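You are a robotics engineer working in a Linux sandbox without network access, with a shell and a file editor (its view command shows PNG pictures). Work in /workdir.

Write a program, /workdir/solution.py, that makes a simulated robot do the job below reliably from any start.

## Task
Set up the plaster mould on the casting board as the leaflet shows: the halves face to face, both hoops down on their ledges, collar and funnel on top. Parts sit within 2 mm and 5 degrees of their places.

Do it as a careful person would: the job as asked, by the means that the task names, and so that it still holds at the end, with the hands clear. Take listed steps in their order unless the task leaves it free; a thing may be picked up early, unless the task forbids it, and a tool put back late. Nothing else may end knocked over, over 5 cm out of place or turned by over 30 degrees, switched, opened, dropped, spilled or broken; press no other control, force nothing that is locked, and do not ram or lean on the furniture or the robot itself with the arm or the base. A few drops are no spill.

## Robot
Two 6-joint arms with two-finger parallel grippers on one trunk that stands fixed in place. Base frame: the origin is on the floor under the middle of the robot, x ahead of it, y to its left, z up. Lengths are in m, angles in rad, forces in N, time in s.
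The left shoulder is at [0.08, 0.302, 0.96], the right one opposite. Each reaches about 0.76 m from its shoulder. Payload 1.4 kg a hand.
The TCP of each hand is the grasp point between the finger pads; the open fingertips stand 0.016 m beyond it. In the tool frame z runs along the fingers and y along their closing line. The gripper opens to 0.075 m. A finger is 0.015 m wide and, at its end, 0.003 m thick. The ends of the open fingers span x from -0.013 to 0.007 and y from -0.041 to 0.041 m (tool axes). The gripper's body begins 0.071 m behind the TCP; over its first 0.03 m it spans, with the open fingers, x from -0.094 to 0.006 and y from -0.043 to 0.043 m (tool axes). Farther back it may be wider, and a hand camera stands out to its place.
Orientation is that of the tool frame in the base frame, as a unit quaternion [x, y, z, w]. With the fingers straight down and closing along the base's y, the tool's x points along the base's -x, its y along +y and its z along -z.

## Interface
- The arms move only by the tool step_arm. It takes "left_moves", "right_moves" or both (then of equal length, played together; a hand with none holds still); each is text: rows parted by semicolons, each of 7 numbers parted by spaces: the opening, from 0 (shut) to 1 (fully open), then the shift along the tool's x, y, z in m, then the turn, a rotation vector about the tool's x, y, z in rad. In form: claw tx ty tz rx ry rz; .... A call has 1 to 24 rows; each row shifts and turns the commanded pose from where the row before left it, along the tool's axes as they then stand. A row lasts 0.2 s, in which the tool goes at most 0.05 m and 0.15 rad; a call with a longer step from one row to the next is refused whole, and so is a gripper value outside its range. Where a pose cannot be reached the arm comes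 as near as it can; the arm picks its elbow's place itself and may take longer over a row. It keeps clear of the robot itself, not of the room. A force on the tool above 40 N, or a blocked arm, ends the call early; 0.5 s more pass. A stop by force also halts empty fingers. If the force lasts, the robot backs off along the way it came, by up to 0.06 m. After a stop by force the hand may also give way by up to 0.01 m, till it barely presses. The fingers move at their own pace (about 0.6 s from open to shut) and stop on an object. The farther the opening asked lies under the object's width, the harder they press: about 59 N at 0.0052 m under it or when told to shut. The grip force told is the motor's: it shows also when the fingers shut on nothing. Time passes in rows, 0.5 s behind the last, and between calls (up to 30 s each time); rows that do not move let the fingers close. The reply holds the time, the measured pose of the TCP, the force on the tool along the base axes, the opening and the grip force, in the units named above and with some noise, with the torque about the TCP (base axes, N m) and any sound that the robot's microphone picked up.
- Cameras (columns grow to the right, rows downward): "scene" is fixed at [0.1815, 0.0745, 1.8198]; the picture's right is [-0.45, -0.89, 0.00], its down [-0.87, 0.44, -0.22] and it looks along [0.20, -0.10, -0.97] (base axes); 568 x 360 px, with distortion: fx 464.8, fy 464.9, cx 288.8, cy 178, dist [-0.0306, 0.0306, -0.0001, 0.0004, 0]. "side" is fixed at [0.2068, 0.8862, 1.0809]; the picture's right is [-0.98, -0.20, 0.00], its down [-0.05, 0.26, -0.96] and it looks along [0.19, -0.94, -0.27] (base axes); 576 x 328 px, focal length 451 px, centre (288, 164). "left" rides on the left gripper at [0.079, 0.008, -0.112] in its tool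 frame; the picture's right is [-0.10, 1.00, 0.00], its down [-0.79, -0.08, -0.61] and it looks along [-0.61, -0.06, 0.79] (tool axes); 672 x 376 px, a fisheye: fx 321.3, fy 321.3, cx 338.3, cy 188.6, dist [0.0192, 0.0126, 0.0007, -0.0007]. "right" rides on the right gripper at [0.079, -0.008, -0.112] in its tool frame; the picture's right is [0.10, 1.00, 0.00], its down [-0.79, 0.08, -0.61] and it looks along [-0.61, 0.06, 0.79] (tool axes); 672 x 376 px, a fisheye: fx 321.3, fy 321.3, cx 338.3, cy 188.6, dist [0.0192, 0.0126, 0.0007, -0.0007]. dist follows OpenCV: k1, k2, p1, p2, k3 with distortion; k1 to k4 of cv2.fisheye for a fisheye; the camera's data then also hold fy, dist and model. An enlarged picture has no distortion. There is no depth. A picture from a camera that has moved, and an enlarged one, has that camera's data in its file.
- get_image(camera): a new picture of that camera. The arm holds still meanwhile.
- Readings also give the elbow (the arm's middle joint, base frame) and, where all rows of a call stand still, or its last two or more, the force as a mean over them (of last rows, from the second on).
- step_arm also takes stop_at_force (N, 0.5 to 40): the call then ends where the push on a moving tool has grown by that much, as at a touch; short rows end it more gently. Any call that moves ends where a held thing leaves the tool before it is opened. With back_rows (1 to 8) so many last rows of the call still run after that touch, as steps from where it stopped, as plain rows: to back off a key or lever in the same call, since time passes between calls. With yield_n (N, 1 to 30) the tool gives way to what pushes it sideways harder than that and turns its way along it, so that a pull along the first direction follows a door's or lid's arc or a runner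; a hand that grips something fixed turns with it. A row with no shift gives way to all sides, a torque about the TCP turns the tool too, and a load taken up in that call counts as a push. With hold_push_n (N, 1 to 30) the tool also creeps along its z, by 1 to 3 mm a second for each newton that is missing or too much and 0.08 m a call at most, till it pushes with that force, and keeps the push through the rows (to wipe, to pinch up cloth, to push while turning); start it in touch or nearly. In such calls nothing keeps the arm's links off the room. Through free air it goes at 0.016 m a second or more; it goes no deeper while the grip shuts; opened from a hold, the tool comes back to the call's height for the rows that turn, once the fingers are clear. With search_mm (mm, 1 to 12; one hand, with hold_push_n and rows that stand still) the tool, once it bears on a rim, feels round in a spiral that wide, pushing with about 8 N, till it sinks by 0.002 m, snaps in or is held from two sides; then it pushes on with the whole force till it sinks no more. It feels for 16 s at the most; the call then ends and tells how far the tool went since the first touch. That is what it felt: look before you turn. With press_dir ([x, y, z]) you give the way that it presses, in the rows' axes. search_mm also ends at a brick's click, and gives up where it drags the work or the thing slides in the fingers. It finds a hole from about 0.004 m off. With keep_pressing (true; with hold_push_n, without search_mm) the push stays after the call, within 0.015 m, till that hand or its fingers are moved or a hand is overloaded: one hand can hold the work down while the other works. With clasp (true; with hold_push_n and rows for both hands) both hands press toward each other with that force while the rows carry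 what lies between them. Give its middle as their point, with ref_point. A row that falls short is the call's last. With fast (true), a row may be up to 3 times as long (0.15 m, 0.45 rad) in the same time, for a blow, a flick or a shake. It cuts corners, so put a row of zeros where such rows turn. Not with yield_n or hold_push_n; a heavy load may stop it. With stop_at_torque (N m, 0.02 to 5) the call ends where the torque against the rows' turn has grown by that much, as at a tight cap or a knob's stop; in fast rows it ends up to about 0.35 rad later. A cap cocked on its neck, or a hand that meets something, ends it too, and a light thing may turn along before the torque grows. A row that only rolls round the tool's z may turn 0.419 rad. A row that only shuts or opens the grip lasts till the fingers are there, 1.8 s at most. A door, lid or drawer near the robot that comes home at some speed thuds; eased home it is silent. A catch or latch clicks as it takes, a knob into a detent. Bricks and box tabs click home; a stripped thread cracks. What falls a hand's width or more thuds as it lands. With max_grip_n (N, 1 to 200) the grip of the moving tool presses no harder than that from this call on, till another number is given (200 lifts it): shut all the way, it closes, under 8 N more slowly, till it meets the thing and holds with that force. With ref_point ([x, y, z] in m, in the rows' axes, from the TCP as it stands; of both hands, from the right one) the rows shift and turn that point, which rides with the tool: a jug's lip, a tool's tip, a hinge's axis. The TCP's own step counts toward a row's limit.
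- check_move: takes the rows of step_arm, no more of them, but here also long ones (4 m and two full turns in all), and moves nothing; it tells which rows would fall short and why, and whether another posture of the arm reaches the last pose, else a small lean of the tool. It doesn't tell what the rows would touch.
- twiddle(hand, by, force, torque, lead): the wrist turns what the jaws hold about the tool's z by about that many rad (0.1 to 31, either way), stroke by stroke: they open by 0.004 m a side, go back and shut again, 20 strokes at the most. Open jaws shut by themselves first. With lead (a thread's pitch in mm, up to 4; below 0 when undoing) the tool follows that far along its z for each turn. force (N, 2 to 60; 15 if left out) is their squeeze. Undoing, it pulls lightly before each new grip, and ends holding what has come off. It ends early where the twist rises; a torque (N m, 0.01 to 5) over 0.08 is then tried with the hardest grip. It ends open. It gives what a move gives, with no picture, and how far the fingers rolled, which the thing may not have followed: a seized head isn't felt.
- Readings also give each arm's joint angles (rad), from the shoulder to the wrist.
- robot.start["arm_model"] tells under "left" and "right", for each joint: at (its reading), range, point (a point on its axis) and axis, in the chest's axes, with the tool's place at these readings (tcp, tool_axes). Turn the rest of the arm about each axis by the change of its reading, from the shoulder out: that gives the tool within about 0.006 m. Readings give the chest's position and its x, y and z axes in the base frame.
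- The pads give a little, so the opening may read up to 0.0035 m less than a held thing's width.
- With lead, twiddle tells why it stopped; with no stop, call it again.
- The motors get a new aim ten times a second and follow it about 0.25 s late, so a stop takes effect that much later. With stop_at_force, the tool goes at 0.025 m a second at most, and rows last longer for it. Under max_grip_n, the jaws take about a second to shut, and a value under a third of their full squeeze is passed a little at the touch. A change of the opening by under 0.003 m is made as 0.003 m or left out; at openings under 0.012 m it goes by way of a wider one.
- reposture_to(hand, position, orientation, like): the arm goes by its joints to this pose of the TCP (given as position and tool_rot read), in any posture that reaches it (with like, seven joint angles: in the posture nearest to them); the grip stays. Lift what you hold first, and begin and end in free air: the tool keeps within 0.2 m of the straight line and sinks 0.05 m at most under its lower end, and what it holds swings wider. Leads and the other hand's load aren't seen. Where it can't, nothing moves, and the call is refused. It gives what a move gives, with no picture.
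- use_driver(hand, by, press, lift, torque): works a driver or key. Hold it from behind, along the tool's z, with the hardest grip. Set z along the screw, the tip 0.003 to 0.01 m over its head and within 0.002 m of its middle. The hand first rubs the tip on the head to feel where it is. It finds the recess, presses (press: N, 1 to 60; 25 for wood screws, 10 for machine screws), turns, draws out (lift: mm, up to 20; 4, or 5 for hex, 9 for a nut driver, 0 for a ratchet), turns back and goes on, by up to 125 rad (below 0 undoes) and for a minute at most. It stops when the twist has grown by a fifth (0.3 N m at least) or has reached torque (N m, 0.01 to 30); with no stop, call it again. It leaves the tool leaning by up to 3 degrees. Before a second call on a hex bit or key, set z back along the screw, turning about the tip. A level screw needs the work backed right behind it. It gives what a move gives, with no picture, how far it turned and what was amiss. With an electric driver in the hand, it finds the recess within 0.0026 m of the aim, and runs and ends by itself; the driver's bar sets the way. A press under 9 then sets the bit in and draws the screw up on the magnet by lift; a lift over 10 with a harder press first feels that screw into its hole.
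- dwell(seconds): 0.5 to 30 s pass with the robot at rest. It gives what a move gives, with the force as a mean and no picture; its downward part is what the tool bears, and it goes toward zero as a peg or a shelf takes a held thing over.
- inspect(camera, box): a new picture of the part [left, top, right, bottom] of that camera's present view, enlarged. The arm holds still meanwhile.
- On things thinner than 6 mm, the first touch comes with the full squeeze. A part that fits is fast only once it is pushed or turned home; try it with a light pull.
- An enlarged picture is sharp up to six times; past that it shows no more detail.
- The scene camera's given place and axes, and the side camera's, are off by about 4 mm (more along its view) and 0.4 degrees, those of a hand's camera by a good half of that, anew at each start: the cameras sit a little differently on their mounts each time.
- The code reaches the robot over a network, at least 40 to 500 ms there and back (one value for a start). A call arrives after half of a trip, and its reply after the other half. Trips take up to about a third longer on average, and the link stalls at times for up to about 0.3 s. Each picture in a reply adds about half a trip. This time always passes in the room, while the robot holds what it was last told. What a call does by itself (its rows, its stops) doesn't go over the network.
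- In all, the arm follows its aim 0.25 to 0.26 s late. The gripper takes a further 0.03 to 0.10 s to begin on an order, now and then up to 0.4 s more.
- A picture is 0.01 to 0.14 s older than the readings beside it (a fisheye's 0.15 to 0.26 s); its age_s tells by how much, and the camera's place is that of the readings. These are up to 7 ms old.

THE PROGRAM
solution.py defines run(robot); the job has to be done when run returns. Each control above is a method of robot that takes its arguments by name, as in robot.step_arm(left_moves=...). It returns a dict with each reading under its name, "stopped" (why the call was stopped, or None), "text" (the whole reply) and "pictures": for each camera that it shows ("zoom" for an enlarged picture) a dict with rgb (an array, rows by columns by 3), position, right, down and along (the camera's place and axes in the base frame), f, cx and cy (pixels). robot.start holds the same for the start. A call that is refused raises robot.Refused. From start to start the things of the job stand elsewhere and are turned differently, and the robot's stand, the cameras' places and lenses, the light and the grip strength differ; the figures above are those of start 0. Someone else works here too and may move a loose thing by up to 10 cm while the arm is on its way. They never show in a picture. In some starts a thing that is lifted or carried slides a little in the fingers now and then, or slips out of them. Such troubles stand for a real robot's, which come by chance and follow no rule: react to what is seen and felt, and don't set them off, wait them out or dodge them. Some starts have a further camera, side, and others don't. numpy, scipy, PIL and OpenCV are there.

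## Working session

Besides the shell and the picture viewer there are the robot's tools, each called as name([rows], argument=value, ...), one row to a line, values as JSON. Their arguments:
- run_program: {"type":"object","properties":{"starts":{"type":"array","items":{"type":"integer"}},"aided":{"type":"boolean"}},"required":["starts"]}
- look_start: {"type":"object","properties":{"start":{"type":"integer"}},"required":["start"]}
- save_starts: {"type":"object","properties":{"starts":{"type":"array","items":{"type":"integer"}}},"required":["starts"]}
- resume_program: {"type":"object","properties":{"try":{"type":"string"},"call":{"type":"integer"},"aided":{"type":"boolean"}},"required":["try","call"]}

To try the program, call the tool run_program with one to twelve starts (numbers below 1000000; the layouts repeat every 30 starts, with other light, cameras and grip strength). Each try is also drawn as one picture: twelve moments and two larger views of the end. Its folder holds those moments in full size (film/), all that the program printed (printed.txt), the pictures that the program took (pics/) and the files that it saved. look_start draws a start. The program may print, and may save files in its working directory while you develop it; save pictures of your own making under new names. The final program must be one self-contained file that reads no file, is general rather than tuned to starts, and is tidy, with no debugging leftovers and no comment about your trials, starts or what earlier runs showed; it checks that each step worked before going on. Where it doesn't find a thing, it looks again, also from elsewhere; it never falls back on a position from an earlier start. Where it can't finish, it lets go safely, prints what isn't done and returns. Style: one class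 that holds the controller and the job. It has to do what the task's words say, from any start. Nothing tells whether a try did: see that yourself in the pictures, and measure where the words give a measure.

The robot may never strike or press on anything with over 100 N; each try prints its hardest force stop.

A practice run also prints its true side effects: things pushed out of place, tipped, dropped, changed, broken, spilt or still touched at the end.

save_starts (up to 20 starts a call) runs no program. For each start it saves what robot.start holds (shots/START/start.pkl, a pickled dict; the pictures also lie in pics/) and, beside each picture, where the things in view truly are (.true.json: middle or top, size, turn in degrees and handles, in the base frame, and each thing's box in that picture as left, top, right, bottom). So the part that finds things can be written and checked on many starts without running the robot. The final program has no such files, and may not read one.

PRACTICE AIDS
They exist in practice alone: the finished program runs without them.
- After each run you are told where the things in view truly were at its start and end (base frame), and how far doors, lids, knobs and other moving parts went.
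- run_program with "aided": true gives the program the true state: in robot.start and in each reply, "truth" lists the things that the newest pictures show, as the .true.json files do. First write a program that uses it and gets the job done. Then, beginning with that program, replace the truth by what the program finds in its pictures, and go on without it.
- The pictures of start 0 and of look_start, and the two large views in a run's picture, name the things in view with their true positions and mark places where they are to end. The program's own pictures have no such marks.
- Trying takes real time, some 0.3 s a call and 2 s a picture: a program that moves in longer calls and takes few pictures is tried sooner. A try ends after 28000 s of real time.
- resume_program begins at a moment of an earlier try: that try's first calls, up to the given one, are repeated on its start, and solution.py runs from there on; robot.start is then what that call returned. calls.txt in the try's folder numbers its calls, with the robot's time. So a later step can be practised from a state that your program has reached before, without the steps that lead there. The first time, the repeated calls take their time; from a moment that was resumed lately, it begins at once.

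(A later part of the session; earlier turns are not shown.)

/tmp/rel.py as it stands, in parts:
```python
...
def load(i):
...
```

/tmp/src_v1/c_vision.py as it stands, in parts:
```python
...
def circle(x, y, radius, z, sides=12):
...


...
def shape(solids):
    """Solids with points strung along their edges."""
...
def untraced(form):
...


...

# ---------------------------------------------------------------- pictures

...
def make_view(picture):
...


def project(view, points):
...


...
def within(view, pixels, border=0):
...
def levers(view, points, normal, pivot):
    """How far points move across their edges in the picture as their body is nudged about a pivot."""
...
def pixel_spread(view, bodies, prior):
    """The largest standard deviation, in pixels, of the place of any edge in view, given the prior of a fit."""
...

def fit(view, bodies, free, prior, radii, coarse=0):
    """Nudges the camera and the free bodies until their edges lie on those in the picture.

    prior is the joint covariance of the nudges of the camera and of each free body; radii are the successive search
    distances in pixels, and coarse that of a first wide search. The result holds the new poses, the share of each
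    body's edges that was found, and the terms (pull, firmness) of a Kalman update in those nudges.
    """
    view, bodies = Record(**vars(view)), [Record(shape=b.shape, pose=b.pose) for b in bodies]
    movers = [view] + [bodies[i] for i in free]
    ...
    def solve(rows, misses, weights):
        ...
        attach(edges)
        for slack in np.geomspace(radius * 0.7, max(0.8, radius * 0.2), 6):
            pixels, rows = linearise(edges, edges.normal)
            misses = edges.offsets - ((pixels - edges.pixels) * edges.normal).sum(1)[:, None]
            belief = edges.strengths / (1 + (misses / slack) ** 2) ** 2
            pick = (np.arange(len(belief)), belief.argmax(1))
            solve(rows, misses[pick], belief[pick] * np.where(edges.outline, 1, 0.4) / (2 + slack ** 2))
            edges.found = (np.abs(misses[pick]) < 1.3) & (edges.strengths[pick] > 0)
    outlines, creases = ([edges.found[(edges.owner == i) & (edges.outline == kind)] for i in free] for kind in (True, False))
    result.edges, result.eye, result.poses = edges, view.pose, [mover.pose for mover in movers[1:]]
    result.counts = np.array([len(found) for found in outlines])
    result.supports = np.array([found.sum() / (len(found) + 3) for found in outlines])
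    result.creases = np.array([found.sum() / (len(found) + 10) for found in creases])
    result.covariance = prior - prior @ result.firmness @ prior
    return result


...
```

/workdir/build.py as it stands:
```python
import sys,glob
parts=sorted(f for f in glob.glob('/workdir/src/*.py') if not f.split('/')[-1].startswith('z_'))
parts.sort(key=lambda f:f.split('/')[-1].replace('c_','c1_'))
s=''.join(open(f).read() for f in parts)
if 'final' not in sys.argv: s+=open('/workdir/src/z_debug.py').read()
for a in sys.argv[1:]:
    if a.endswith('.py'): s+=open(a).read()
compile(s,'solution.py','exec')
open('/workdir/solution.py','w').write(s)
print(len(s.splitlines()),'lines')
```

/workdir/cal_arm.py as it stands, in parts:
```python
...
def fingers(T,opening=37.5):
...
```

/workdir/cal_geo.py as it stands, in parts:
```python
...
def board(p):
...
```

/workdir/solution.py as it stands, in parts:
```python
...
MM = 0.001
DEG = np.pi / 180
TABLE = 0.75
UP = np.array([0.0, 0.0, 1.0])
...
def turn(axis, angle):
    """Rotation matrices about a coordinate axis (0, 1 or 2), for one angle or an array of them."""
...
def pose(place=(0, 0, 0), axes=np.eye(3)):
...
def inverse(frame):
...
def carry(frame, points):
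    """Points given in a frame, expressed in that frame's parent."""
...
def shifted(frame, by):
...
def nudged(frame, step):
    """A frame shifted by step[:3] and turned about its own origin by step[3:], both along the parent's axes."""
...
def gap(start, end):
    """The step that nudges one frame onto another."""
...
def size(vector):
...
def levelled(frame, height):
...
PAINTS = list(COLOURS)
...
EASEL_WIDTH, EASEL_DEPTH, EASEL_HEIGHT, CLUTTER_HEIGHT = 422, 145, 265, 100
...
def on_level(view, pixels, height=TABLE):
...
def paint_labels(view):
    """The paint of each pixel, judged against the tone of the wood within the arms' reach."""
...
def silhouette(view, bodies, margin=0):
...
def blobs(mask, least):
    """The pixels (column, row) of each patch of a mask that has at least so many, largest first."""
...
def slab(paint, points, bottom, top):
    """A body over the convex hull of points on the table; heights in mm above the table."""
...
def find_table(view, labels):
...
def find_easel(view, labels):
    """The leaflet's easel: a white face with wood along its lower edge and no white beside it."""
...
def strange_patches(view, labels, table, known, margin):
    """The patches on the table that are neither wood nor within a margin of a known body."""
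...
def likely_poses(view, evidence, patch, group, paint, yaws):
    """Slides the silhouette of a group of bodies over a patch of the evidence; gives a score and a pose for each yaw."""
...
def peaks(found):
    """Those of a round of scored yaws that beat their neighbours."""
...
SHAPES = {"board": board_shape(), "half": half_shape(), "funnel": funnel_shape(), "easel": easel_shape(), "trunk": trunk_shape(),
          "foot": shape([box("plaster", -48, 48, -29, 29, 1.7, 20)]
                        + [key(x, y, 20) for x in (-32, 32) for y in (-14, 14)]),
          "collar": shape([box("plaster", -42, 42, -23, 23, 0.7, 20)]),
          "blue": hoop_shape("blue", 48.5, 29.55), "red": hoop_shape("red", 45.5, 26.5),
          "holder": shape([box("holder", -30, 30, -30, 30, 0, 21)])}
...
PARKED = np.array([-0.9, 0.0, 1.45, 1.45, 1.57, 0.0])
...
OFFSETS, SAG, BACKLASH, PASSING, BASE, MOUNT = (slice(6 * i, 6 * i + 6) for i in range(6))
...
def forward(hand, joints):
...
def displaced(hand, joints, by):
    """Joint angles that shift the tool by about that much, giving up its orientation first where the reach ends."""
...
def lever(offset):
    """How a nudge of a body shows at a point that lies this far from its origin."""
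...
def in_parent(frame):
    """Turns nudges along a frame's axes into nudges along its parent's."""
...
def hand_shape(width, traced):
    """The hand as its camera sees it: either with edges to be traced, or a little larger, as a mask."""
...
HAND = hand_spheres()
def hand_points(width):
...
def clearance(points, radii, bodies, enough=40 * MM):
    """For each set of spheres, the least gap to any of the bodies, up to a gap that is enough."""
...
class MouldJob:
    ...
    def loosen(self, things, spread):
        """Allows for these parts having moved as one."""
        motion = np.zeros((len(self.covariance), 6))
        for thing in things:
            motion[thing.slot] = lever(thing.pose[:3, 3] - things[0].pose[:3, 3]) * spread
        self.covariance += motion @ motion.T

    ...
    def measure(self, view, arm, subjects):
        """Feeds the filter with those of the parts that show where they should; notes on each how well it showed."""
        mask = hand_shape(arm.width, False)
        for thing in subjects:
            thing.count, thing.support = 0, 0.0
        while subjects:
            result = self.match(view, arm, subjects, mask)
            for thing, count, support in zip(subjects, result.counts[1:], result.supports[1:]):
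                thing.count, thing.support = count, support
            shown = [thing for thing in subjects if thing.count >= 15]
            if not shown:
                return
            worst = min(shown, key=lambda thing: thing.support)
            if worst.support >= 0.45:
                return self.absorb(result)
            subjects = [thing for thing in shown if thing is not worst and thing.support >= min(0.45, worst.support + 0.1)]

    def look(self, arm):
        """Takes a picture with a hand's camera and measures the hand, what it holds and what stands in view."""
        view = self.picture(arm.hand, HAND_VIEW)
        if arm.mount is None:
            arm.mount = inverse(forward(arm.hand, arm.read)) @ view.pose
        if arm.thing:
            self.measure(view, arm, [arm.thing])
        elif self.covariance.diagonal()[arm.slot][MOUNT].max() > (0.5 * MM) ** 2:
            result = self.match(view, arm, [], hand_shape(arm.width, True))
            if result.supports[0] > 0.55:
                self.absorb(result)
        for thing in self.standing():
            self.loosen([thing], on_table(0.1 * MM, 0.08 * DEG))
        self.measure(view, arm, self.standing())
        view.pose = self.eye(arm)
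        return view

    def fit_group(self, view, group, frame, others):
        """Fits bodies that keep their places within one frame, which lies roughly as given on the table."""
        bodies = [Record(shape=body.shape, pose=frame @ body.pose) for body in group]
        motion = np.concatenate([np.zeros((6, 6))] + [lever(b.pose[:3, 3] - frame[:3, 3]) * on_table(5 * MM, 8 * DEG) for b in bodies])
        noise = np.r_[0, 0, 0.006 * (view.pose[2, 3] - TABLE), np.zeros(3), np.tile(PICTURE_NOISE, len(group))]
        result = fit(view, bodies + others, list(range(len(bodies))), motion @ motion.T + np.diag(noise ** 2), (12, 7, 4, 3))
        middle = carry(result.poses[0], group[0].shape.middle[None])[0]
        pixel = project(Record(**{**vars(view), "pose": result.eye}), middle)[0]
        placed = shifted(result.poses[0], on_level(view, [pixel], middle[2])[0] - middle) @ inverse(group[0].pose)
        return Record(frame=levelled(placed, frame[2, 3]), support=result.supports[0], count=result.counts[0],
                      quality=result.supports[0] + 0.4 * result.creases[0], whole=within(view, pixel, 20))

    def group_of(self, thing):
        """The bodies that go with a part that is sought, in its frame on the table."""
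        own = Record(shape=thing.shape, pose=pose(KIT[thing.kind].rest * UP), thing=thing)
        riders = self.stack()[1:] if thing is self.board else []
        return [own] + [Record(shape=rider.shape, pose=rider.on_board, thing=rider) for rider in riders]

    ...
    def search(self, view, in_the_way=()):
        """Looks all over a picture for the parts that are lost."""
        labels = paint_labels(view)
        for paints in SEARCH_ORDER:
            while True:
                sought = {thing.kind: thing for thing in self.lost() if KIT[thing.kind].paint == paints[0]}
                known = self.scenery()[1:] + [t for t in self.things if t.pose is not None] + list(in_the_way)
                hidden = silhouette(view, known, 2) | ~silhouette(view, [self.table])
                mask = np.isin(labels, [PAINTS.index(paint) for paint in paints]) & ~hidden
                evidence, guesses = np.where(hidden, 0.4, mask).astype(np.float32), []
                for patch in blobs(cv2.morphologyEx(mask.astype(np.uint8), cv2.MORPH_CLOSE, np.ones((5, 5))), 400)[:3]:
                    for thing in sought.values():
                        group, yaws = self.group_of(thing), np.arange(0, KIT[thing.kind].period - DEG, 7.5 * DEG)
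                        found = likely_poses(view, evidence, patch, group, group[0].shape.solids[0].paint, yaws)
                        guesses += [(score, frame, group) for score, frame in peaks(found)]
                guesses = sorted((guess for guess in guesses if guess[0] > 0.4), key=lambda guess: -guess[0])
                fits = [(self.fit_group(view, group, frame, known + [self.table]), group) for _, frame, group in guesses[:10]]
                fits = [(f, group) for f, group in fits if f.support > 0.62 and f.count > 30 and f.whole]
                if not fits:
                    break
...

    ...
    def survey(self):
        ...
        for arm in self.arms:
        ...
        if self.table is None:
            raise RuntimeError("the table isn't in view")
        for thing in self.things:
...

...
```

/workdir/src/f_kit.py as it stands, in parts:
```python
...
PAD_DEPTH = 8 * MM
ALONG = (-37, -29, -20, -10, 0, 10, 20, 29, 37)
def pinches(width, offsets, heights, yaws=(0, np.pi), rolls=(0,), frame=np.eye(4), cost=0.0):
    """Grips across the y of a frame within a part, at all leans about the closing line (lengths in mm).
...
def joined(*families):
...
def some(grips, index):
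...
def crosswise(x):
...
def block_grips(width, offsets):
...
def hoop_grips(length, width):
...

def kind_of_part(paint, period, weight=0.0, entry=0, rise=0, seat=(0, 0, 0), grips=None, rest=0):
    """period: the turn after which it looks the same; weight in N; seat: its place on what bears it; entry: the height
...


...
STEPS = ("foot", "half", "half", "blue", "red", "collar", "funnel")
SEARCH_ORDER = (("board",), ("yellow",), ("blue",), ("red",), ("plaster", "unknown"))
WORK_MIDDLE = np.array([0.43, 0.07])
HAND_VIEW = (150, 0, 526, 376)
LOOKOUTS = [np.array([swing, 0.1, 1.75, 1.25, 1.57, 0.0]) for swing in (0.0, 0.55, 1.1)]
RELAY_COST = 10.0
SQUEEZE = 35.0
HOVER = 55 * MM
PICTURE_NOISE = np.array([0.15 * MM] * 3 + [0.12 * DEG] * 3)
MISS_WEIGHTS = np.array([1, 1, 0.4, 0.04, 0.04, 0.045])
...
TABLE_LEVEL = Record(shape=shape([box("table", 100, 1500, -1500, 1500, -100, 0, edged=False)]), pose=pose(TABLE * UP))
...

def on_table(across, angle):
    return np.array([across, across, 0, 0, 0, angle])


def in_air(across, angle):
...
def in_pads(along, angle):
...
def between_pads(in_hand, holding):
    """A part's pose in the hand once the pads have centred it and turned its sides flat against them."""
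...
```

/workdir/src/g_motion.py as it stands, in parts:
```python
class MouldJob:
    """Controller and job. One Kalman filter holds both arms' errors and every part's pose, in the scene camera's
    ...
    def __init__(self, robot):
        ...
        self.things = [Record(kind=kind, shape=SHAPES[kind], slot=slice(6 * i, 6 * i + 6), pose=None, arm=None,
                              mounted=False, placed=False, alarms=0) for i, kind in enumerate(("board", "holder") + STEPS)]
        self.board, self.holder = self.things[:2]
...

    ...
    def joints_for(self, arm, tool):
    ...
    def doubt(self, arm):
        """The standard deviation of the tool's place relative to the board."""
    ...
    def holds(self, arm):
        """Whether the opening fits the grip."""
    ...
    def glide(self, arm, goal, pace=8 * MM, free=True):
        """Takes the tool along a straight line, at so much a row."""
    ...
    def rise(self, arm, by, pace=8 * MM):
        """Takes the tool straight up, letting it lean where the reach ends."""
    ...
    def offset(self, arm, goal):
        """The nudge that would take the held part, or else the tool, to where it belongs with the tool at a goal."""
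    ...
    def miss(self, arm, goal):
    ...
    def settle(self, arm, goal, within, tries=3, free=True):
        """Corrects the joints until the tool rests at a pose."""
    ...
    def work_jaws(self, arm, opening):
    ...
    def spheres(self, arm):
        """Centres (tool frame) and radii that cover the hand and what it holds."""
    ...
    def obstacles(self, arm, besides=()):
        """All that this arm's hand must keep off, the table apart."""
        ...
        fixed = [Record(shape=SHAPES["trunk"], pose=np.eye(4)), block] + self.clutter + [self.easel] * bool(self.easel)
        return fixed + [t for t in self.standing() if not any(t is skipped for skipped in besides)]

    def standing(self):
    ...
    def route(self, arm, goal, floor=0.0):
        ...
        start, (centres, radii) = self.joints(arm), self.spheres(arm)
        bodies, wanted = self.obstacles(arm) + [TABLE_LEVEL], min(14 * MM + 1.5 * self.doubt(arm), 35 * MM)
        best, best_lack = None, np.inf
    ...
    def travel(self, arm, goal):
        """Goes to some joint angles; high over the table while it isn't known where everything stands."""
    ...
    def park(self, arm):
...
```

```bash
cd /workdir && python3 - <<'EOF'
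import re
p='src/c_vision.py'; s=open(p).read()
old=s[s.index("    outlines, creases = ([edges.found"):s.index("    result.covariance = prior")]
new='''    outlines, creases = ([(edges.owner == i) & (edges.outline == kind) for i in free] for kind in (True, False))
    pushes = levers(view, edges.points, edges.normal, UP)[:, :3]
    result.edges, result.eye, result.poses = edges, view.pose, [mover.pose for mover in movers[1:]]
    result.counts = np.array([own.sum() for own in outlines])
    result.supports = np.array([share_found(edges.found[own], pushes[own]) for own in outlines])
    result.creases = np.array([edges.found[own].sum() / (own.sum() + 10) for own in creases])
'''
s=s.replace(old,new).replace("    result.covariance = prior - prior @ result.firmness @ prior\n","")
s=s.replace('''def fit(view, bodies, free''','''def share_found(found, pushes):
    """The share of a body's edges that was found; less if those that would show a shift in some direction are missing."""
    share, pushes = found.sum() / (len(found) + 3), pushes / np.linalg.norm(pushes, axis=1)[:, None]
    seen, expected = pushes[found].T @ pushes[found] + 5 * share * np.eye(3), pushes.T @ pushes + 5 * np.eye(3)
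    return min(share, 1.7 * np.linalg.eigvals(np.linalg.solve(expected, seen)).real.min())


def fit(view, bodies, free''')
open(p,'w').write(s)

p='src/f_kit.py'; s=open(p).read()
old=s[s.index("def kind_of_part"):s.index("STEPS = ")]
new='''def clear_of_itself(form, grips):
    """Those grips for which the hand comes down round the part and shuts on it with the pads alone."""
    part, sweep = [Record(shape=form, pose=np.eye(4))], pose(np.outer((0, 0.01, 0.025), UP)) @ grips.taking[:, None]
    opened = clearance(carry(sweep, hand_points(grips.opening)[:, None]), HAND.radii, part, 3 * MM).min(1)
    shut = clearance(carry(grips.holding, hand_points(grips.width + 5 * MM)), HAND.radii, part, 3 * MM)
    return some(grips, np.minimum(opened, shut) > 2.4 * MM)


def kind_of_part(name, paint, period, weight=0.0, entry=0, rise=0, seat=(0, 0, 0), grips=None, rest=0):
    """period: the turn after which it looks the same; weight in N; seat: its place on what bears it; entry: the height
    over its seat at which it engages; rise: the height from which it is lowered; rest: its height over the table (mm)."""
    return name, Record(paint=paint, period=period, weight=weight, entry=entry * MM, rise=rise * MM, seat=np.array(seat) * MM,
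                        grips=grips and clear_of_itself(SHAPES[name], grips), rest=rest * MM)


KIT = dict([
    kind_of_part("board", "board", np.pi),
    kind_of_part("foot", "plaster", np.pi, 1.8, 6, 32, (0, 0, 20.7), block_grips(58, ALONG)),
    kind_of_part("half", "plaster", 2 * np.pi, 2.4, 6, 40, (24, 0, 20),
                 joined(pinches(45.8, (-13, -8, -3, 2, 7), (63, 66, 69)),
                        pinches(41.9, (-16, 16), (63, 66, 69), frame=crosswise(-3.05), cost=5))),
    kind_of_part("blue", "blue", np.pi, 0.2, 34, 78, (0, 0, 17.8), hoop_grips(97, 59)),
    kind_of_part("red", "red", np.pi, 0.2, 28, 46, (0, 0, 52), hoop_grips(91, 53)),
    kind_of_part("collar", "plaster", np.pi, 1.2, 6, 30, (0, 0, 80), block_grips(46, ALONG[1:-1])),
    kind_of_part("funnel", "yellow", 15 * DEG, 0.2, 14, 32, (0, 0, 6), pinches(51.8, (0,), (42,), np.arange(24) * 15 * DEG), 7)])
'''
s=s.replace(old,new)
open(p,'w').write(s)

p='src/g_motion.py'; s=open(p).read()
s=s.replace("min(14 * MM + 1.5 * self.doubt(arm), 35 * MM)","min(14 * MM + 1.5 * self.doubt(arm), 50 * MM)")
s=s.replace("mounted=False, placed=False, alarms=0)","mounted=False, placed=False, alarms=0, relayed=False)")
open(p,'w').write(s)
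EOF
cat > src/h_sight.py <<'EOF'

    # ------------------------------------------------------------ the filter

    def put(self, thing, frame, spread):
        """Gives a part a pose and a fresh uncertainty, cut loose from the rest of the filter."""
        thing.pose = frame
        if thing.arm:
            thing.in_hand = inverse(self.tool(thing.arm)) @ frame
        self.covariance[thing.slot] = self.covariance[:, thing.slot] = 0
        self.covariance[thing.slot, thing.slot] = np.diag(spread ** 2)

    def loosen(self, things, spread):
        """Allows for these parts having moved as one."""
        motion = np.zeros((len(self.covariance), 6))
        for thing in things:
            arm = thing.in_hand[:3, 3] - PAD_DEPTH * UP if thing.arm else thing.pose[:3, 3] - things[0].pose[:3, 3]
            motion[thing.slot] = lever(arm) * spread
        self.covariance += motion @ motion.T

    def absorb(self, result):
        gain = self.covariance @ result.rates.T
        step = gain @ result.pull
        self.covariance -= gain @ result.firmness @ gain.T
        self.covariance = (self.covariance + self.covariance.T) / 2
        for arm in self.arms:
            arm.model += step[arm.slot]
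        for thing in self.things:
            if thing.arm:
                thing.in_hand = nudged(thing.in_hand, step[thing.slot])
                thing.pose = self.tool(thing.arm) @ thing.in_hand
            elif thing.pose is not None:
                thing.pose = nudged(thing.pose, step[thing.slot])

    def stack(self):
        return [self.board] + [thing for thing in self.things if thing.mounted]

    def lost(self):
        return [thing for thing in self.things if thing.pose is None and not thing.mounted and thing is not self.holder]

    def lose(self, thing):
        """Gives up a part's pose; what is mounted on the board keeps its place on it."""
        for rider in self.stack()[1:] if thing is self.board and thing.pose is not None else []:
            rider.on_board, rider.pose = inverse(thing.pose) @ rider.pose, None
        thing.pose, thing.mounted, thing.placed = None, False, False

    # ------------------------------------------------------------ measuring with the hands' cameras

    def picture(self, camera, region):
        return make_view(self.robot.inspect(camera=camera, box=[int(edge) for edge in region])["pictures"]["zoom"])

    def eye(self, arm):
        return self.tool(arm) @ nudged(arm.mount, arm.model[MOUNT])

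    def scenery(self):
        return [self.table] + [self.easel] * bool(self.easel)

    def match(self, view, arm, subjects):
        """Fits some parts, or else the fingers, in a hand camera's picture, with the filter's uncertainty as the prior."""
        tool, tool_rates = self.tool(arm), self.tool_rates(arm)
        view.pose = self.eye(arm)
        eye_rates = lever(view.pose[:3, 3] - tool[:3, 3]) @ tool_rates
        eye_rates[:, arm.slot][:, MOUNT] = in_parent(tool)
        bodies, rates, free = [Record(shape=hand_shape(arm.width, not subjects), pose=tool)], [eye_rates, tool_rates], [0]
        for thing in subjects + [t for t in self.things if t.pose is not None and not among(t, subjects)]:
            traced = len(bodies) <= len(subjects)
            if traced or thing.arm is arm:
                free.append(len(bodies))
                rates.append(lever(thing.pose[:3, 3] - tool[:3, 3]) @ tool_rates * (thing.arm is arm))
                rates[-1][:, thing.slot] = in_parent(tool) if thing.arm is arm else np.eye(6)
            bodies.append(Record(shape=thing.shape if traced else untraced(thing.shape), pose=thing.pose))
        rates = np.concatenate(rates)
        prior = rates @ self.covariance @ rates.T + np.diag(np.r_[np.zeros(6), np.tile(PICTURE_NOISE, len(free))] ** 2)
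        radius = min(3 * pixel_spread(view, bodies[:len(subjects) + 1], prior), 130)
        radii = (15, 9, 5, 3) if radius > 45 else (9, 5, 3) if radius > 6 else (6, 3)
        result = fit(view, bodies + self.scenery(), free, prior, radii, coarse=int(radius) * (radius > 9))
        result.rates = rates
        return result

    def measure(self, view, arm, subjects):
        """Feeds the filter with those of the parts that show where they should; notes on each how well it showed."""
        while subjects:
            result = self.match(view, arm, subjects)
            for thing, count, support in zip(subjects, result.counts[1:], result.supports[1:]):
                thing.count, thing.support = count, support * (count >= 15)
            shown = [thing for thing in subjects if thing.count >= 15]
            if not shown:
                return
            worst = min(shown, key=lambda thing: thing.support)
            if worst.support >= SEEN:
                return self.absorb(result)
            subjects = [thing for thing in shown if thing is not worst]

    def identify(self, view, arm, thing, guesses, spread):
        """Measures a part from that guess at its pose which suits the picture best."""
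        def quality(guess):
            self.put(thing, guess, spread)
            result = self.match(view, arm, [thing])
            return result.supports[1] + 0.4 * result.creases[1]

        self.put(thing, max(guesses, key=quality), spread)
        self.measure(view, arm, [thing])

    def measure_load(self, view, arm):
        """Measures the held part, and seeks it more widely if it has slid in the fingers."""
        thing = arm.thing
        self.loosen([thing], in_pads(MM, DEG))
        if self.match(view, arm, [thing]).supports[1] > 0.7:
            return self.measure(view, arm, [thing])
        pads = self.tool(arm) @ pose(PAD_DEPTH * UP)
        guesses = [pads @ pose(axes=turn(1, angle * DEG)) @ inverse(pads) @ thing.pose for angle in (0, -10, 10, -20, 20)]
        self.identify(view, arm, thing, guesses, in_pads(5 * MM, 4 * DEG) + in_air(0.7 * MM, DEG))

    def look(self, arm):
        """Takes a picture with a hand's camera and measures the hand, what it holds and what stands in view."""
        view = self.picture(arm.hand, HAND_VIEW)
        if arm.mount is None:
            arm.mount = inverse(forward(arm.hand, arm.read)) @ view.pose
        if arm.thing:
            self.measure_load(view, arm)
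        elif self.covariance.diagonal()[arm.slot][MOUNT].max() > (0.5 * MM) ** 2:
            result = self.match(view, arm, [])
            if result.supports[0] > 0.55:
                self.absorb(result)
        for thing in self.standing():
            self.loosen([thing], on_table(0.1 * MM, 0.08 * DEG))
        self.measure(view, arm, self.standing())
        view.pose = self.eye(arm)
        return view

    def sight(self, arm, subject):
        """Looks, and makes sure that a part, and whatever else is in view, is where it is thought to be."""
        view = self.look(arm)
        if arm.thing and arm.thing.support < SEEN:
            arm.thing.relayed = True
            raise RuntimeError(f"the {arm.thing.kind} doesn't show in the fingers as it should")
        gone = [t for t in self.standing() if t.count >= 60 and t.support < 0.25 and t.alarms < 2]
        if subject is self.board and all(t.support < SEEN for t in self.stack()) or subject is not self.board and subject.support < SEEN:
            gone = [subject]
        if gone:
            gone[0].alarms += 1
            self.lose(gone[0])
            self.search_by_hand(view, arm)
            raise RuntimeError(f"the {gone[0].kind} isn't where it was")

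    # ------------------------------------------------------------ finding things

    def group_of(self, thing):
        """The bodies that go with a part that is sought, in its frame on the table."""
        own = Record(shape=thing.shape, pose=pose(KIT[thing.kind].rest * UP), thing=thing)
        riders = self.stack()[1:] if thing is self.board else []
        return [own] + [Record(shape=rider.shape, pose=rider.on_board, thing=rider) for rider in riders]

    def fit_group(self, view, group, frame, others):
        """Fits bodies that keep their places within one frame, which lies roughly as given on the table."""
        bodies = [Record(shape=body.shape, pose=frame @ body.pose) for body in group]
        motion = np.concatenate([np.zeros((6, 6))] + [lever(b.pose[:3, 3] - frame[:3, 3]) * on_table(6 * MM, 8 * DEG) for b in bodies])
        noise = np.r_[0, 0, 0.006 * (view.pose[2, 3] - TABLE), np.zeros(3), np.tile(PICTURE_NOISE, len(group))]
        results = [fit(view, bodies + others, list(range(len(bodies))), motion @ motion.T + np.diag(noise ** 2), (12, 7, 4, 3), coarse)
                   for coarse in (0, 28)]
        result = max(results, key=lambda r: r.supports[0])
        fitted = Record(**{**vars(view), "pose": result.eye})
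        middle = carry(result.poses[0], group[0].shape.middle[None])[0]
        found = shifted(result.poses[0], on_level(view, [project(fitted, middle)[0]], middle[2])[0] - middle) @ inverse(group[0].pose)
        return Record(frame=levelled(found, frame[2, 3]), group=group, support=result.supports[0], count=result.counts[0],
                      quality=result.supports[0] + 0.4 * result.creases[0],
                      whole=within(view, project(fitted, carry(result.poses[0], group[0].shape.corners))[0]).all())

    def adopt(self, group, frame, doubt):
        for body in group:
            self.put(body.thing, frame @ body.pose, on_table(0.4 * MM, 0.3 * DEG))
        self.loosen([body.thing for body in group], on_table(doubt, 1.5 * DEG))
        if group[0].thing.kind == "funnel":
            self.holder.pose = frame

    def search(self, view, in_the_way=(), doubt=3 * MM):
        """Looks all over a picture for the parts that are lost."""
        labels = paint_labels(view)
        for paints, needed in SEARCH_ORDER:
            while sought := {thing.kind: thing for thing in self.lost() if KIT[thing.kind].paint == paints[0]}:
                known = self.scenery()[1:] + [t for t in self.things if t.pose is not None and t is not self.holder] + list(in_the_way)
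                hidden = silhouette(view, known, 2) | ~silhouette(view, [self.table])
                mask = np.isin(labels, [PAINTS.index(paint) for paint in paints]) & ~hidden
                evidence, guesses = np.where(hidden, 0.4, mask).astype(np.float32), []
                for patch in blobs(cv2.morphologyEx(mask.astype(np.uint8), cv2.MORPH_CLOSE, np.ones((5, 5))), 400)[:3]:
                    for thing in sought.values():
                        group, yaws = self.group_of(thing), np.arange(0, KIT[thing.kind].period - DEG, 7.5 * DEG)
                        found = likely_poses(view, evidence, patch, group, group[0].shape.solids[0].paint, yaws)
                        guesses += [(score, frame, group) for score, frame in peaks(found)]
                guesses = sorted((guess for guess in guesses if guess[0] > 0.4), key=lambda guess: -guess[0])
                fits = [self.fit_group(view, group, frame, known + [self.table]) for _, frame, group in guesses[:10]]
                fits = [f for f in fits if f.support > needed and f.count > 30 and (f.whole or len(self.lost()) == 1)]
                if not fits:
                    break
                best = max(fits, key=lambda f: f.quality)
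                self.adopt(best.group, best.frame, doubt)

    def search_by_hand(self, view, arm):
        hand = Record(shape=hand_shape(arm.width, False), pose=self.tool(arm))
        self.search(view, [hand], 3 * MM + self.doubt(arm))

    def search_scene(self):
        """Finds everything anew through the scene camera: an overview, then close-ups."""
        whole = self.robot.start["pictures"]["scene"]
        extent = np.array(whole["rgb"].shape[1::-1])
        overview = self.picture("scene", [0, 0, *extent])
        labels = paint_labels(overview)
        self.table, self.easel = find_table(overview, labels), find_easel(overview, labels)
        if self.table is None:
            raise RuntimeError("the table isn't in view")

        def patches(known, margin):
            found = strange_patches(overview, labels, self.table, self.scenery()[1:] + known, margin)
            found = [(np.linalg.norm(on_level(overview, p)[:, :2] - WORK_MIDDLE, axis=1).min(), p) for p in found]
            return [patch for distance, patch in sorted(found, key=lambda pair: pair[0]) if distance < 0.55]

        for thing in self.things:
            if not thing.arm and not thing.mounted:
                self.lose(thing)
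        for patch in patches([], 4):
            if self.lost() and (~silhouette(overview, self.standing(), 4)[patch[:, 1], patch[:, 0]]).sum() >= 45:
                corners = (np.array([patch.min(0), patch.max(0)]) - overview.centre) * whole["f"] / overview.f + [whole["cx"], whole["cy"]]
                half = np.maximum(np.ptp(corners, axis=0) / 2 + 14, 31)
                self.search(self.picture("scene", np.clip([corners.mean(0) - half, corners.mean(0) + half], 0, extent).ravel()))
        self.clutter = [slab("unknown", on_level(overview, patch), 0, CLUTTER_HEIGHT) for patch in patches(self.standing(), 10)]

    def survey(self):
        """Finds the parts with the arms out of the way; what the scene camera misses is sought with the hands' cameras."""
        for arm in self.arms:
            self.park(arm)
        self.search_scene()
        self.surveyed = True
        for arm in self.arms:
            for lookout in LOOKOUTS:
                if self.lost() and not arm.thing:
                    self.travel(arm, lookout)
                    self.search_by_hand(self.look(arm), arm)
            self.park(arm)
EOF
python3 - <<'EOF'
p='/workdir/src/f_kit.py'; s=open(p).read()
s=s.replace('''SEARCH_ORDER = (("board",), ("yellow",), ("blue",), ("red",), ("plaster", "unknown"))''','''SEARCH_ORDER = ((("board",), 0.55), (("yellow",), 0.42), (("blue",), 0.55), (("red",), 0.55), (("plaster", "unknown"), 0.6))
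SEEN = 0.45''')
s=s.replace('''def on_table(across''','''def among(thing, things):
    return any(thing is other for other in things)


def on_table(across''')
open(p,'w').write(s)
p='/workdir/src/g_motion.py'; s=open(p).read()
s=s.replace("if not any(t is skipped for skipped in besides)]","if not among(t, besides)]")
s=s.replace("mounted=False, placed=False, alarms=0, relayed=False) for i, kind in enumerate((\"board\", \"holder\") + STEPS)]","mounted=False, placed=False, relayed=False, alarms=0, count=0, support=0.0)\n                       for i, kind in enumerate((\"board\", \"holder\") + STEPS)]")
open(p,'w').write(s)
EOF
cat > src/i_plan.py <<'EOF'

    # ------------------------------------------------------------ planning

    def placed(self, kind):
        return [thing.pose for thing in self.things if thing.placed and thing.kind == kind]

    def seats(self, kind):
        """The free poses in which a part may sit on what is set up so far."""
        if kind == "foot":
            support = self.board.pose
        elif kind in ("half", "funnel"):
            support, = self.placed("foot" if kind == "half" else "collar")
        else:
            first, second = self.placed("half")
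            support = nudged(first, gap(first, second @ pose(axes=turn(2, np.pi))) / 2)
        count = 24 if kind == "funnel" else 2
        seats = support @ pose(axes=turn(2, np.arange(count) * 2 * np.pi / count)) @ pose(KIT[kind].seat)
        return np.array([seat for seat in seats if all(size(gap(seat, taken)[:3]) > 20 * MM for taken in self.placed(kind))])

    def reach_costs(self, arm, tools, rise):
        """How awkward it is to hold the tool at these poses and above them; infinite where it can't be done."""
        low, high = (self.joints_for(arm, shifted(tools, height * UP)) for height in (0, rise))
        margin = np.minimum(self.margin(arm, low), self.margin(arm, high)) - min(2 * self.doubt(arm), 0.03)
        lean, stretch = np.arcsin(-tools[..., 2, 0]), 1 / np.maximum(np.sin(low[..., 2] - 0.24), 0.1) ** 2 - 1
        costs = (0.07 / np.maximum(margin, 0.03)) ** 2 + ((lean - 10 * DEG) / (30 * DEG)) ** 2 + 0.3 * stretch
        return np.where(margin > (0.0 if arm.thing else 0.03), costs, np.inf)

    def with_crowding(self, costs, arm, thing, tools, grips, rise, beside=(), most=400):
        """Adds to the lowest costs (a column a grip) that of the crowding round the hand on its way down to these poses."""
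        chosen = np.unravel_index(np.argsort(costs, axis=None)[:min(np.isfinite(costs).sum(), most)], costs.shape)
        out, grips, bodies = np.full(costs.shape, np.inf), some(grips, chosen[-1]), self.obstacles(arm, [thing])
        if len(chosen[0]):
            sweep = pose(np.outer(np.linspace(0, rise, 4), UP)) @ tools[chosen][:, None]
            opened, shut = (carry(sweep, hand_points(width)[:, None]) for width in (grips.opening, grips.width))
            near = [body for body in bodies if among(body, self.stack() + [self.holder])] + list(beside) + [TABLE_LEVEL]
            tight = np.minimum(*(clearance(points, HAND.radii, near, 5 * MM).min(1) for points in (opened, shut)))
            loose = clearance(opened, HAND.radii, [body for body in bodies if not among(body, near)], 25 * MM).min(1)
            crowding = (8 * MM / np.maximum(loose, 2 * MM)) ** 2 + (1.5 * MM / np.maximum(tight, MM)) ** 2
            slack = 1.5 * MM * bool(arm.thing)
            out[chosen] = np.where((tight > 1.5 * MM - slack) & (loose > 3 * MM - slack), costs[chosen] + crowding, np.inf)
        return out

    def hold_costs(self, arm, thing, tools, grips, rise, extra, **options):
        return self.with_crowding(extra + self.reach_costs(arm, tools, rise), arm, thing, tools, grips, rise, **options)

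    def seat_costs(self, arm, thing, grips, extra):
        """For each seat of a part and each grip, the cost of setting it there; a first half must leave room for the second."""
        kit, seats = KIT[thing.kind], self.seats(thing.kind)
        costs = self.hold_costs(arm, thing, seats[:, None] @ grips.holding, grips, kit.rise, extra)
        for i, seat in enumerate(seats if thing.kind == "half" and len(seats) == 2 else ()):
            first, tools = [Record(shape=thing.shape, pose=seat)], seats[1 - i] @ kit.grips.holding
            costs[i] += min([30] + [self.hold_costs(a, thing, tools, kit.grips, kit.rise, kit.grips.cost, beside=first, most=100).min()
                                    for a in self.arms])
        return costs

    def free_spots(self, thing):
        """Poses on the table with room all round for a part."""
        places = np.mgrid[0.2:0.6:0.025, -0.45:0.55:0.025, TABLE:TABLE + 1].reshape(3, -1).T
        on_top = clearance((places[:, None] + circle(0, 0, 0.06, -0.01, 8))[..., None, :], 0, [self.table]).max(1) < 0
        yaws = np.arange(0, KIT[thing.kind].period - DEG, 15 * DEG)
        spots = pose(places[on_top, None], turn(2, yaws)).reshape(-1, 4, 4)
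        bodies = [t for t in self.standing() if t is not thing] + self.scenery()[1:] + self.clutter
        outline = thing.shape.points[thing.shape.points[:, 2] < 22 * MM][::12]
        return spots[clearance(carry(spots, outline), 0, bodies) > 22 * MM]

    def plan_relay(self, thing, takes, onward=True):
        """A place on the table to leave a part, if so wanted such that it can be taken from there to its seat.

        takes lists the ways to get it there: an arm, grips and what each grip has cost so far.
        """
        grips, spots = KIT[thing.kind].grips, self.free_spots(thing)
        stages = [[(arm, held, held.holding, costs) for arm, held, costs in takes]]
        if onward:
            stages.append([(arm, grips, grips.taking, self.seat_costs(arm, thing, grips, grips.cost).min(0)) for arm in self.arms])

        def rough(arm, _, frames, costs):
            usable = np.argsort(costs)[:np.isfinite(costs).sum()]
            usable = usable[::len(usable) // 40 + 1]
            return (self.reach_costs(arm, spots[:, None] @ frames[usable], HOVER) + costs[usable]).min(1, initial=np.inf)

        def exact(spot, ways):
            options = [(arm, held, self.hold_costs(arm, thing, spot @ frames, held, HOVER, costs, most=100)) for arm, held, frames, costs in ways]
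            arm, held, costs = min(options, key=lambda option: option[2].min())
            return Record(arm=arm, thing=thing, grip=some(held, costs.argmin()), cost=costs.min(), spot=spot)

        way = 4 * np.linalg.norm(spots[:, :3, 3] - thing.pose[:3, 3], axis=1)
        totals = way + sum(np.min([rough(*option) for option in ways], axis=0) for ways in stages)
        plans = []
        for i in np.argsort(totals)[:min(np.isfinite(totals).sum(), 300):3]:
            legs = [exact(spots[i], ways) for ways in stages]
            legs[0].cost = RELAY_COST + way[i] + sum(leg.cost for leg in legs)
            plans += legs[:int(np.isfinite(legs[0].cost))]
            if len(plans) == 5:
                break
        return min(plans, key=lambda plan: plan.cost, default=None)

    def plan_pick(self, kind):
        """Which part of a kind to take, with which arm and how: straight to its seat if possible, else by way of the table."""
        grips, plans = KIT[kind].grips, []
        things = [t for t in self.things if t.kind == kind and not t.placed and t.pose is not None]
        if not things or self.board.pose is None:
            raise RuntimeError(f"the {kind if not things else 'board'} can't be found")
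        things = [t for t in things if t.mounted] or things
        for thing, arm in product(things, self.arms):
            tools = thing.pose @ grips.taking
            costs = self.seat_costs(arm, thing, grips, grips.cost + self.reach_costs(arm, tools, HOVER)).min(0)
            costs = self.with_crowding(costs, arm, thing, tools, grips, HOVER)
            plans.append(Record(arm=arm, thing=thing, grip=some(grips, costs.argmin()), cost=costs.min(), spot=None))
        for thing in things if kind != "funnel" and min(plan.cost for plan in plans) > 1.5 * RELAY_COST else ():
            takes = [(arm, grips, self.hold_costs(arm, thing, thing.pose @ grips.taking, grips, HOVER, grips.cost)) for arm in self.arms]
            plans += filter(None, [self.plan_relay(thing, takes)])
        best = min(plans, key=lambda plan: plan.cost)
        if not np.isfinite(best.cost):
            raise RuntimeError(f"no arm can bring the {kind} to its seat")
        return best
EOF
cat > src/j_job.py <<'EOF'

    # ------------------------------------------------------------ the job

    def approach(self, arm, target, subject):
        """Goes to a pose that depends on what is seen, by way of a look from higher up while the arm is little known."""
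        centres, radii = self.spheres(arm)
        for _ in range(3):
            goal = hover = self.joints_for(arm, target())
            needed, bodies = min(2.5 * self.doubt(arm), 60 * MM), self.obstacles(arm)
            for height in (0.03, 0.06, 0.09, 0.12):
                if needed < 8 * MM or clearance(carry(self.tool(arm, hover), centres), radii, bodies, 0.1) > needed:
                    break
                hover = displaced(arm.hand, goal, height * UP)
            if self.margin(arm, goal) < 0:
                raise RuntimeError(f"the {arm.hand} arm can't reach the {subject.kind}")
            self.travel(arm, hover)
            self.sight(arm, subject)
            if hover is goal:
                break

    def lower(self, arm, above, start, end, free=True):
        """Goes down in short steps, each aimed anew; False if something holds the tool up."""
        for height in np.linspace(start, end, int((start - end) / (7 * MM)) + 2)[1:]:
            self.glide(arm, above(height), 3.5 * MM, free)
            if not free and self.offset(arm, above(height))[2] < -6 * MM:
                return False
        return True

    def pick(self, arm, thing, grip):
        self.park(self.arms[arm is self.arms[0]])
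        arm.opening, arm.grip = grip.opening, grip
        lift = max(KIT[thing.kind].rise * thing.mounted, 32 * MM + KIT[thing.kind].rest)

        def above(height):
            return shifted(thing.pose @ grip.taking, height * UP)

        self.approach(arm, lambda: above(HOVER), thing)
        self.settle(arm, above(HOVER), 5 * MM, 1)
        self.glide(arm, above(24 * MM))
        self.sight(arm, thing)
        self.settle(arm, above(24 * MM), 2.5 * MM, 2)
        self.lower(arm, above, 24 * MM, MM / 2)
        self.sight(arm, thing)
        self.settle(arm, above(MM / 2), 1.2 * MM, free=False)
        if self.miss(arm, above(0)) > 4 * MM:
            raise RuntimeError(f"the fingers didn't get down round the {thing.kind}")
        self.work_jaws(arm, 0.0)
        if not self.holds(arm):
            self.lose(thing)
            raise RuntimeError(f"the fingers didn't close on the {thing.kind}")
        thing.arm, thing.mounted, arm.thing = arm, False, thing
        in_hand = between_pads(inverse(self.tool(arm)) @ thing.pose, grip.holding)
        self.put(thing, self.tool(arm) @ in_hand, in_pads(MM, DEG) + in_air(0.5 * MM, 0.8 * DEG))
        self.rise(arm, lift, 6 * MM)
        self.look(arm)

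    def let_go(self, arm, rise):
        """Opens the fingers and draws the hand up, clear of the part."""
        thing = arm.thing
        thing.arm = arm.thing = None
        self.put(thing, thing.pose, in_air(1.5 * MM, 1.5 * DEG))
        self.work_jaws(arm, arm.grip.opening)
        self.rise(arm, rise)

    def set_down(self, arm, spot):
        thing = arm.thing

        def above(height):
            return shifted(spot, height * UP) @ inverse(thing.in_hand)

        self.travel(arm, self.joints_for(arm, above(28 * MM)))
        self.look(arm)
        self.lower(arm, above, 28 * MM, 4 * MM)
        self.glide(arm, above(-3 * MM), 2.5 * MM, free=False)
        self.let_go(arm, HOVER)
        thing.relayed = False
        self.put(thing, levelled(thing.pose, TABLE), on_table(2 * MM, 2 * DEG))
        self.sight(arm, thing)

    def check_seat(self, arm, thing):
        """Looks whether a part that was let go over the stack has gone home."""
        def nearest_seat():
            return min(self.seats(thing.kind), key=lambda seat: size(gap(seat, thing.pose) * MISS_WEIGHTS))

        released = thing.pose
        self.put(thing, nearest_seat(), in_air(MM, DEG))
        self.loosen(self.stack(), on_table(0.7 * MM, 0.5 * DEG))
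        view = self.look(arm)
        self.identify(view, arm, thing, [nearest_seat(), released], in_air(1.2 * MM, 1.2 * DEG))
        if thing.support < SEEN:
            self.lose(thing)
            raise RuntimeError(f"the {thing.kind} doesn't show on the mould")
        seat = nearest_seat()
        off = gap(np.eye(4), inverse(seat) @ thing.pose)
        if size(off[:2]) > 2 * MM or abs(off[2]) > 2 * MM or size(off[3:5]) > 3 * DEG:
            raise RuntimeError(f"the {thing.kind} didn't go home")
        self.put(thing, levelled(thing.pose, seat[2, 3]), on_table(0.3 * MM, 0.3 * DEG))
        thing.placed = True

    def place(self, arm, index):
        """Lines the held part up over a seat, lowers it home and lets go; a second half comes in from the side."""
        thing, kit = arm.thing, KIT[arm.thing.kind]
        slant, ready = 0.25 * bool(self.placed(thing.kind)), kit.entry + 4 * MM

        def above(height):
            return self.seats(thing.kind)[index] @ pose([slant * height, 0, height]) @ inverse(thing.in_hand)

        def line_up(height, within, free):
            for _ in range(3):
                self.sight(arm, self.board)
                if self.miss(arm, above(height)) < within:
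                    break
                self.settle(arm, above(height), 0.7 * within, free=free)

        self.approach(arm, lambda: above(kit.rise), self.board)
        self.settle(arm, above(kit.rise), 2 * MM, 2)
        self.lower(arm, above, kit.rise, ready)
        line_up(ready, MM, True)
        down = self.lower(arm, above, ready, MM, False)
        self.loosen(self.stack(), on_table(0.7 * MM, 0.5 * DEG))
        if down:
            line_up(MM, 0.8 * MM, False)
        off = self.offset(arm, above(0))
        if size(off[:2]) > 2 * MM or off[2] < -3 * MM:
            raise RuntimeError(f"the {thing.kind} caught on its way down")
        thing.mounted = True
        self.let_go(arm, max(kit.rise, 35 * MM))
        self.check_seat(arm, thing)

    def deliver(self, arm, due):
        """Takes the held part to its seat, or else to a place on the table from which it can be taken anew."""
        thing = arm.thing
        grip = some(Record(**{**vars(arm.grip), "holding": inverse(thing.in_hand)}), None)
        wanted = thing.kind == due and self.board.pose is not None
        costs = self.seat_costs(arm, thing, grip, 0.0)[:, 0] if wanted else np.array([np.inf])
        if np.isfinite(costs.min()) and not thing.relayed:
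            return self.place(arm, int(costs.argmin()))
        takes = [(arm, grip, np.zeros(1))]
        plan = wanted and self.plan_relay(thing, takes) or self.plan_relay(thing, takes, onward=False)
        if not plan:
            raise RuntimeError(f"there is no room to set the {thing.kind} down")
        self.set_down(arm, plan.spot)

    def undone(self):
        return [kind for i, kind in enumerate(STEPS) if len(self.placed(kind)) <= STEPS[:i].count(kind)]

    def advance(self):
        """Does the next thing that is due."""
        if not self.surveyed or self.lost():
            self.survey()
        for arm in self.arms:
            if arm.thing:
                return self.deliver(arm, self.undone()[0])
        plan = self.plan_pick(self.undone()[0])
        plan.thing.relayed = plan.spot is not None
        self.pick(plan.arm, plan.thing, plan.grip)

    def draw_back(self):
        """Frees each hand from wherever a step broke off."""
        for arm in self.arms:
            thing = arm.thing
            if thing and not self.holds(arm):
                thing.arm = arm.thing = None
                self.lose(thing)
            if arm.grip and not arm.parked:
                if not arm.thing:
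                    self.work_jaws(arm, arm.grip.opening)
                self.rise(arm, np.clip(TABLE + 0.2 - self.tool(arm)[2, 3], 5 * MM, 60 * MM))

    def attempt(self, step, *arguments):
        try:
            step(*arguments)
        except RuntimeError as trouble:
            print(f"Trouble: {trouble}.")
            return False
        return True

    def run(self):
        setbacks = 0
        for _ in range(MOST_MOVES):
            if not self.undone() or setbacks > MOST_SETBACKS:
                break
            if not self.attempt(self.advance):
                setbacks += 1
                self.attempt(self.draw_back)
        for arm in self.arms:
            if arm.thing and not self.attempt(self.deliver, arm, None):
                self.attempt(self.draw_back)
            self.attempt(self.park, arm)
        print("Not set up: " + ", ".join(self.undone()) + "." if self.undone() else "The mould is set up.")


def run(robot):
    MouldJob(robot).run()
EOF
python3 - <<'EOF'
p='/workdir/src/f_kit.py'; s=open(p).read()
s=s.replace("RELAY_COST = 10.0\n","RELAY_COST = 10.0\nMOST_MOVES, MOST_SETBACKS = 70, 14\n")
open(p,'w').write(s)
EOF
cat > t_plan.py <<'EOF'
import sys,pickle,time,numpy as np
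from solution import *
L=pickle.load(open('layouts.pkl','rb'))
KIND={'casting board':'board','plaster mould foot':'foot','plaster mould half':'half','blue mould hoop':'blue','red mould hoop':'red','plaster mould collar':'collar','yellow funnel':'funnel','funnel holder':'holder'}
def undist(p):
    K=np.array([[p['f'],0,p['cx']-.5],[0,p['fy'],p['cy']-.5],[0,0,1]])
    q=dict(p);q.update(rgb=cv2.undistort(p['rgb'],K,np.array(p['dist'])));return q
def make(s):
    st=pickle.load(open(f'shots/{s}/start.pkl','rb'));job=MouldJob(Record(start=st))
    v=make_view(undist(st['pictures']['scene']));lab=paint_labels(v);job.table=find_table(v,lab);job.easel=find_easel(v,lab)
    for t in L[s]:
        if 'leaflet' in t['name']: job.easel=Record(shape=SHAPES['easel'],pose=pose([*t['centre'][:2],TABLE],turn(2,t['yaw']*DEG))@pose([0,-.0965,0]))
        if t['name'] in KIND:
            th=next(x for x in job.things if x.kind==KIND[t['name']] and x.pose is None);th.pose=pose([*t['centre'][:2],t['foot_top_z'][0]],turn(2,t['yaw']*DEG))
    for a in job.arms: a.read=a.aim=PARKED.copy()
    job.covariance*=0.02
    return job
def play(job,log=None):
    out=[]
    for kind in STEPS:
        for k in range(3):
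            try: p=job.plan_pick(kind)
            except RuntimeError as e:
                th=next(x for x in job.things if x.kind==kind and not x.placed);g=KIT[kind].grips
                tk=[round(job.hold_costs(a,th,th.pose@g.taking,g,HOVER,g.cost).min(),1) for a in job.arms];gv=[round(job.seat_costs(a,th,g,g.cost).min(),1) for a in job.arms]
                out.append(f'**{kind} FAIL take{list(map(float,tk))} give{list(map(float,gv))}**');p=Record(thing=th,spot=None);i=0;break
            odd='' if p.grip.cost<4 else 'w' if p.grip.width<.01 else 'x' if p.grip.width<.043 else 'r' if abs(p.grip.taking[2,1])>.01 else ''
            out.append(f"{kind[:3]}{'>' if p.spot is not None else ' '}{p.arm.hand[0].upper()}{p.cost:.0f}/{np.arcsin(-p.grip.holding[2,0])/DEG:.0f}{odd}")
            if p.spot is None: i=job.seat_costs(p.arm,p.thing,some(p.grip,None),0.)[:,0].argmin();break
            p.thing.pose=p.spot
        p.thing.pose=job.seats(kind)[i];p.thing.placed=p.thing.mounted=True
    return ' '.join(out)
if __name__=='__main__':
  for s in map(int,sys.argv[1:]):
    job=make(s);t0=time.time()
    print(s,play(job),f'{time.time()-t0:.0f}s',flush=True)
EOF
python3 build.py final && export OMP_NUM_THREADS=1 && time python3 -c "
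import solution as s
print({k:(v.grips and len(v.grips.cost)) for k,v in s.KIT.items()})" && (python3 t_plan.py $(seq 0 14) > /tmp/p1.txt & python3 t_plan.py $(seq 15 29) > /tmp/p2.txt; wait; cat /tmp/p1.txt /tmp/p2.txt)
```

```text
1617 lines
{'board': None, 'foot': 1504, 'half': 462, 'blue': 724, 'red': 652, 'collar': 1184, 'funnel': 384}
0 foo L1/6 hal L2/-0 hal L3/36 blu L1/6 red L1/12 col L1/12 fun L1/12 2s
1 foo>L15/-12 foo L1/12 hal L2/12 hal>R18/54 hal L1/18 blu L1/12 red L1/18 col>R14/24 col L1/18 fun L1/24 5s
2 foo L1/12 hal L2/24 hal>R14/-0 hal L1/-0 blu L1/12 **red FAIL take[inf, inf] give[0.5, 3.6]** col L1/18 fun L1/18 3s
3 foo R2/24 hal R2/18 hal>R13/30 hal R1/12 blu L4/36 red L4/36 col R1/18 fun R1/18 2s
4 foo R2/30 hal R4/30 hal R3/36 blu L3/36 red L3/36 col R3/36 fun L2/36 1s
5 foo R2/30 hal R5/36 hal>R22/42x hal R2/30 blu>L15/6 blu R3/36 red>L18/36 red R3/36 col R3/36 fun R3/42 2s
6 **foot FAIL take[inf, inf] give[0.7, 1.4]** hal L2/18 hal L7/60 blu L1/18 red L1/18 col R3/36 fun L1/24 2s
7 foo L1/12 hal R2/18 hal>R21/36x hal R1/24 blu L1/12 red L2/18 col R2/24 fun R1/24 2s
8 foo L1/12 hal L4/36 hal>R13/18 hal L1/18 blu L1/18 red>L24/12w red L1/18 col L3/30 fun L1/24 3s
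9 foo L1/12 hal R1/12 hal>L15/42 hal R1/18 blu L1/12 red L1/18 col R1/12 fun R1/18 2s
10 foo L1/6 hal R2/18 hal>R13/12 hal R2/30 blu R5/42 red>L13/6 red R2/24 col R2/24 fun L1/24 3s
11 foo R1/6 hal R2/18 hal>R13/24 hal R1/12 blu L1/12 red L2/12 col R1/12 fun R1/18 3s
12 foo L1/12 hal R8/30x hal>R14/30 hal L1/12 blu L1/12 red L1/18 col L2/24 fun L1/18 3s
13 foo L2/-0 hal L10/30x hal>R24/36x hal L4/-18 blu L4/-18 **red FAIL take[inf, inf] give[2.6, inf]** col L5/48 fun L1/24 2s
14 foo L1/12 hal R2/24 hal R1/24 blu L1/12 red L1/18 col R2/18 fun R1/24 2s
15 foo L3/-12 hal R1/12 hal R1/18 blu R3/30 red L5/48 col R1/12 fun R1/18 2s
16 foo L1/12 hal R2/18 hal>R14/18 hal R2/24 blu L1/18 red L2/24 col R2/24 fun R1/24 2s
17 foo L1/12 hal R1/12 hal L4/42 blu L1/6 red L1/12 col L1/12 fun L1/18 2s
18 foo L3/36 hal L6/36 hal L5/48 blu>L19/-12 blu L4/42 red L4/42 col L5/42 fun L2/36 1s
19 foo L1/6 hal R2/18 hal R4/42 blu L1/12 red L2/24 col R1/12 fun L1/18 2s
20 foo L1/12 hal L2/-0 hal L2/30 blu L1/12 red L1/12 col R4/42 fun L1/18 2s
21 foo L1/12 hal L2/18 hal L6/48 blu L1/18 red L1/18 col R6/48 fun L1/24 2s
22 foo>L21/12 foo L6/48 hal L7/42 hal>L24/60 hal L6/54 blu L5/42 red L5/48 col>R17/12 col L5/48 fun L4/48 2s
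23 foo L1/12 hal R1/12 hal>R12/12 hal R1/12 blu L1/18 red L1/18 col R1/12 fun R1/18 3s
24 foo R2/18 hal R2/12 hal R1/18 blu R1/18 red L3/30 col R1/18 fun R1/18 2s
25 foo L1/-0 hal R1/12 hal>R12/18 hal R1/12 blu L1/6 red>R17/-0w red R1/12 col R1/6 fun R0/12 5s
26 foo L1/18 hal L2/18 hal>R19/24x hal L2/24 blu L2/18 red>L19/12w red L2/24 col R4/42 fun L1/24 2s
27 foo L1/12 hal R2/18 hal>R12/18 hal R1/12 blu L1/12 red L1/18 col R1/12 fun R1/18 3s
28 foo R2/24 hal R3/30 hal>R14/24 hal R2/24 blu L5/42 red L5/48 col R3/30 fun R1/24 2s
29 foo L1/12 hal R1/12 hal>R13/-0 hal R1/18 blu L1/6 red L2/-6 col R1/12 fun R1/18 3s
real	0m1.553s
user	0m1.077s
sys	0m0.305s
```

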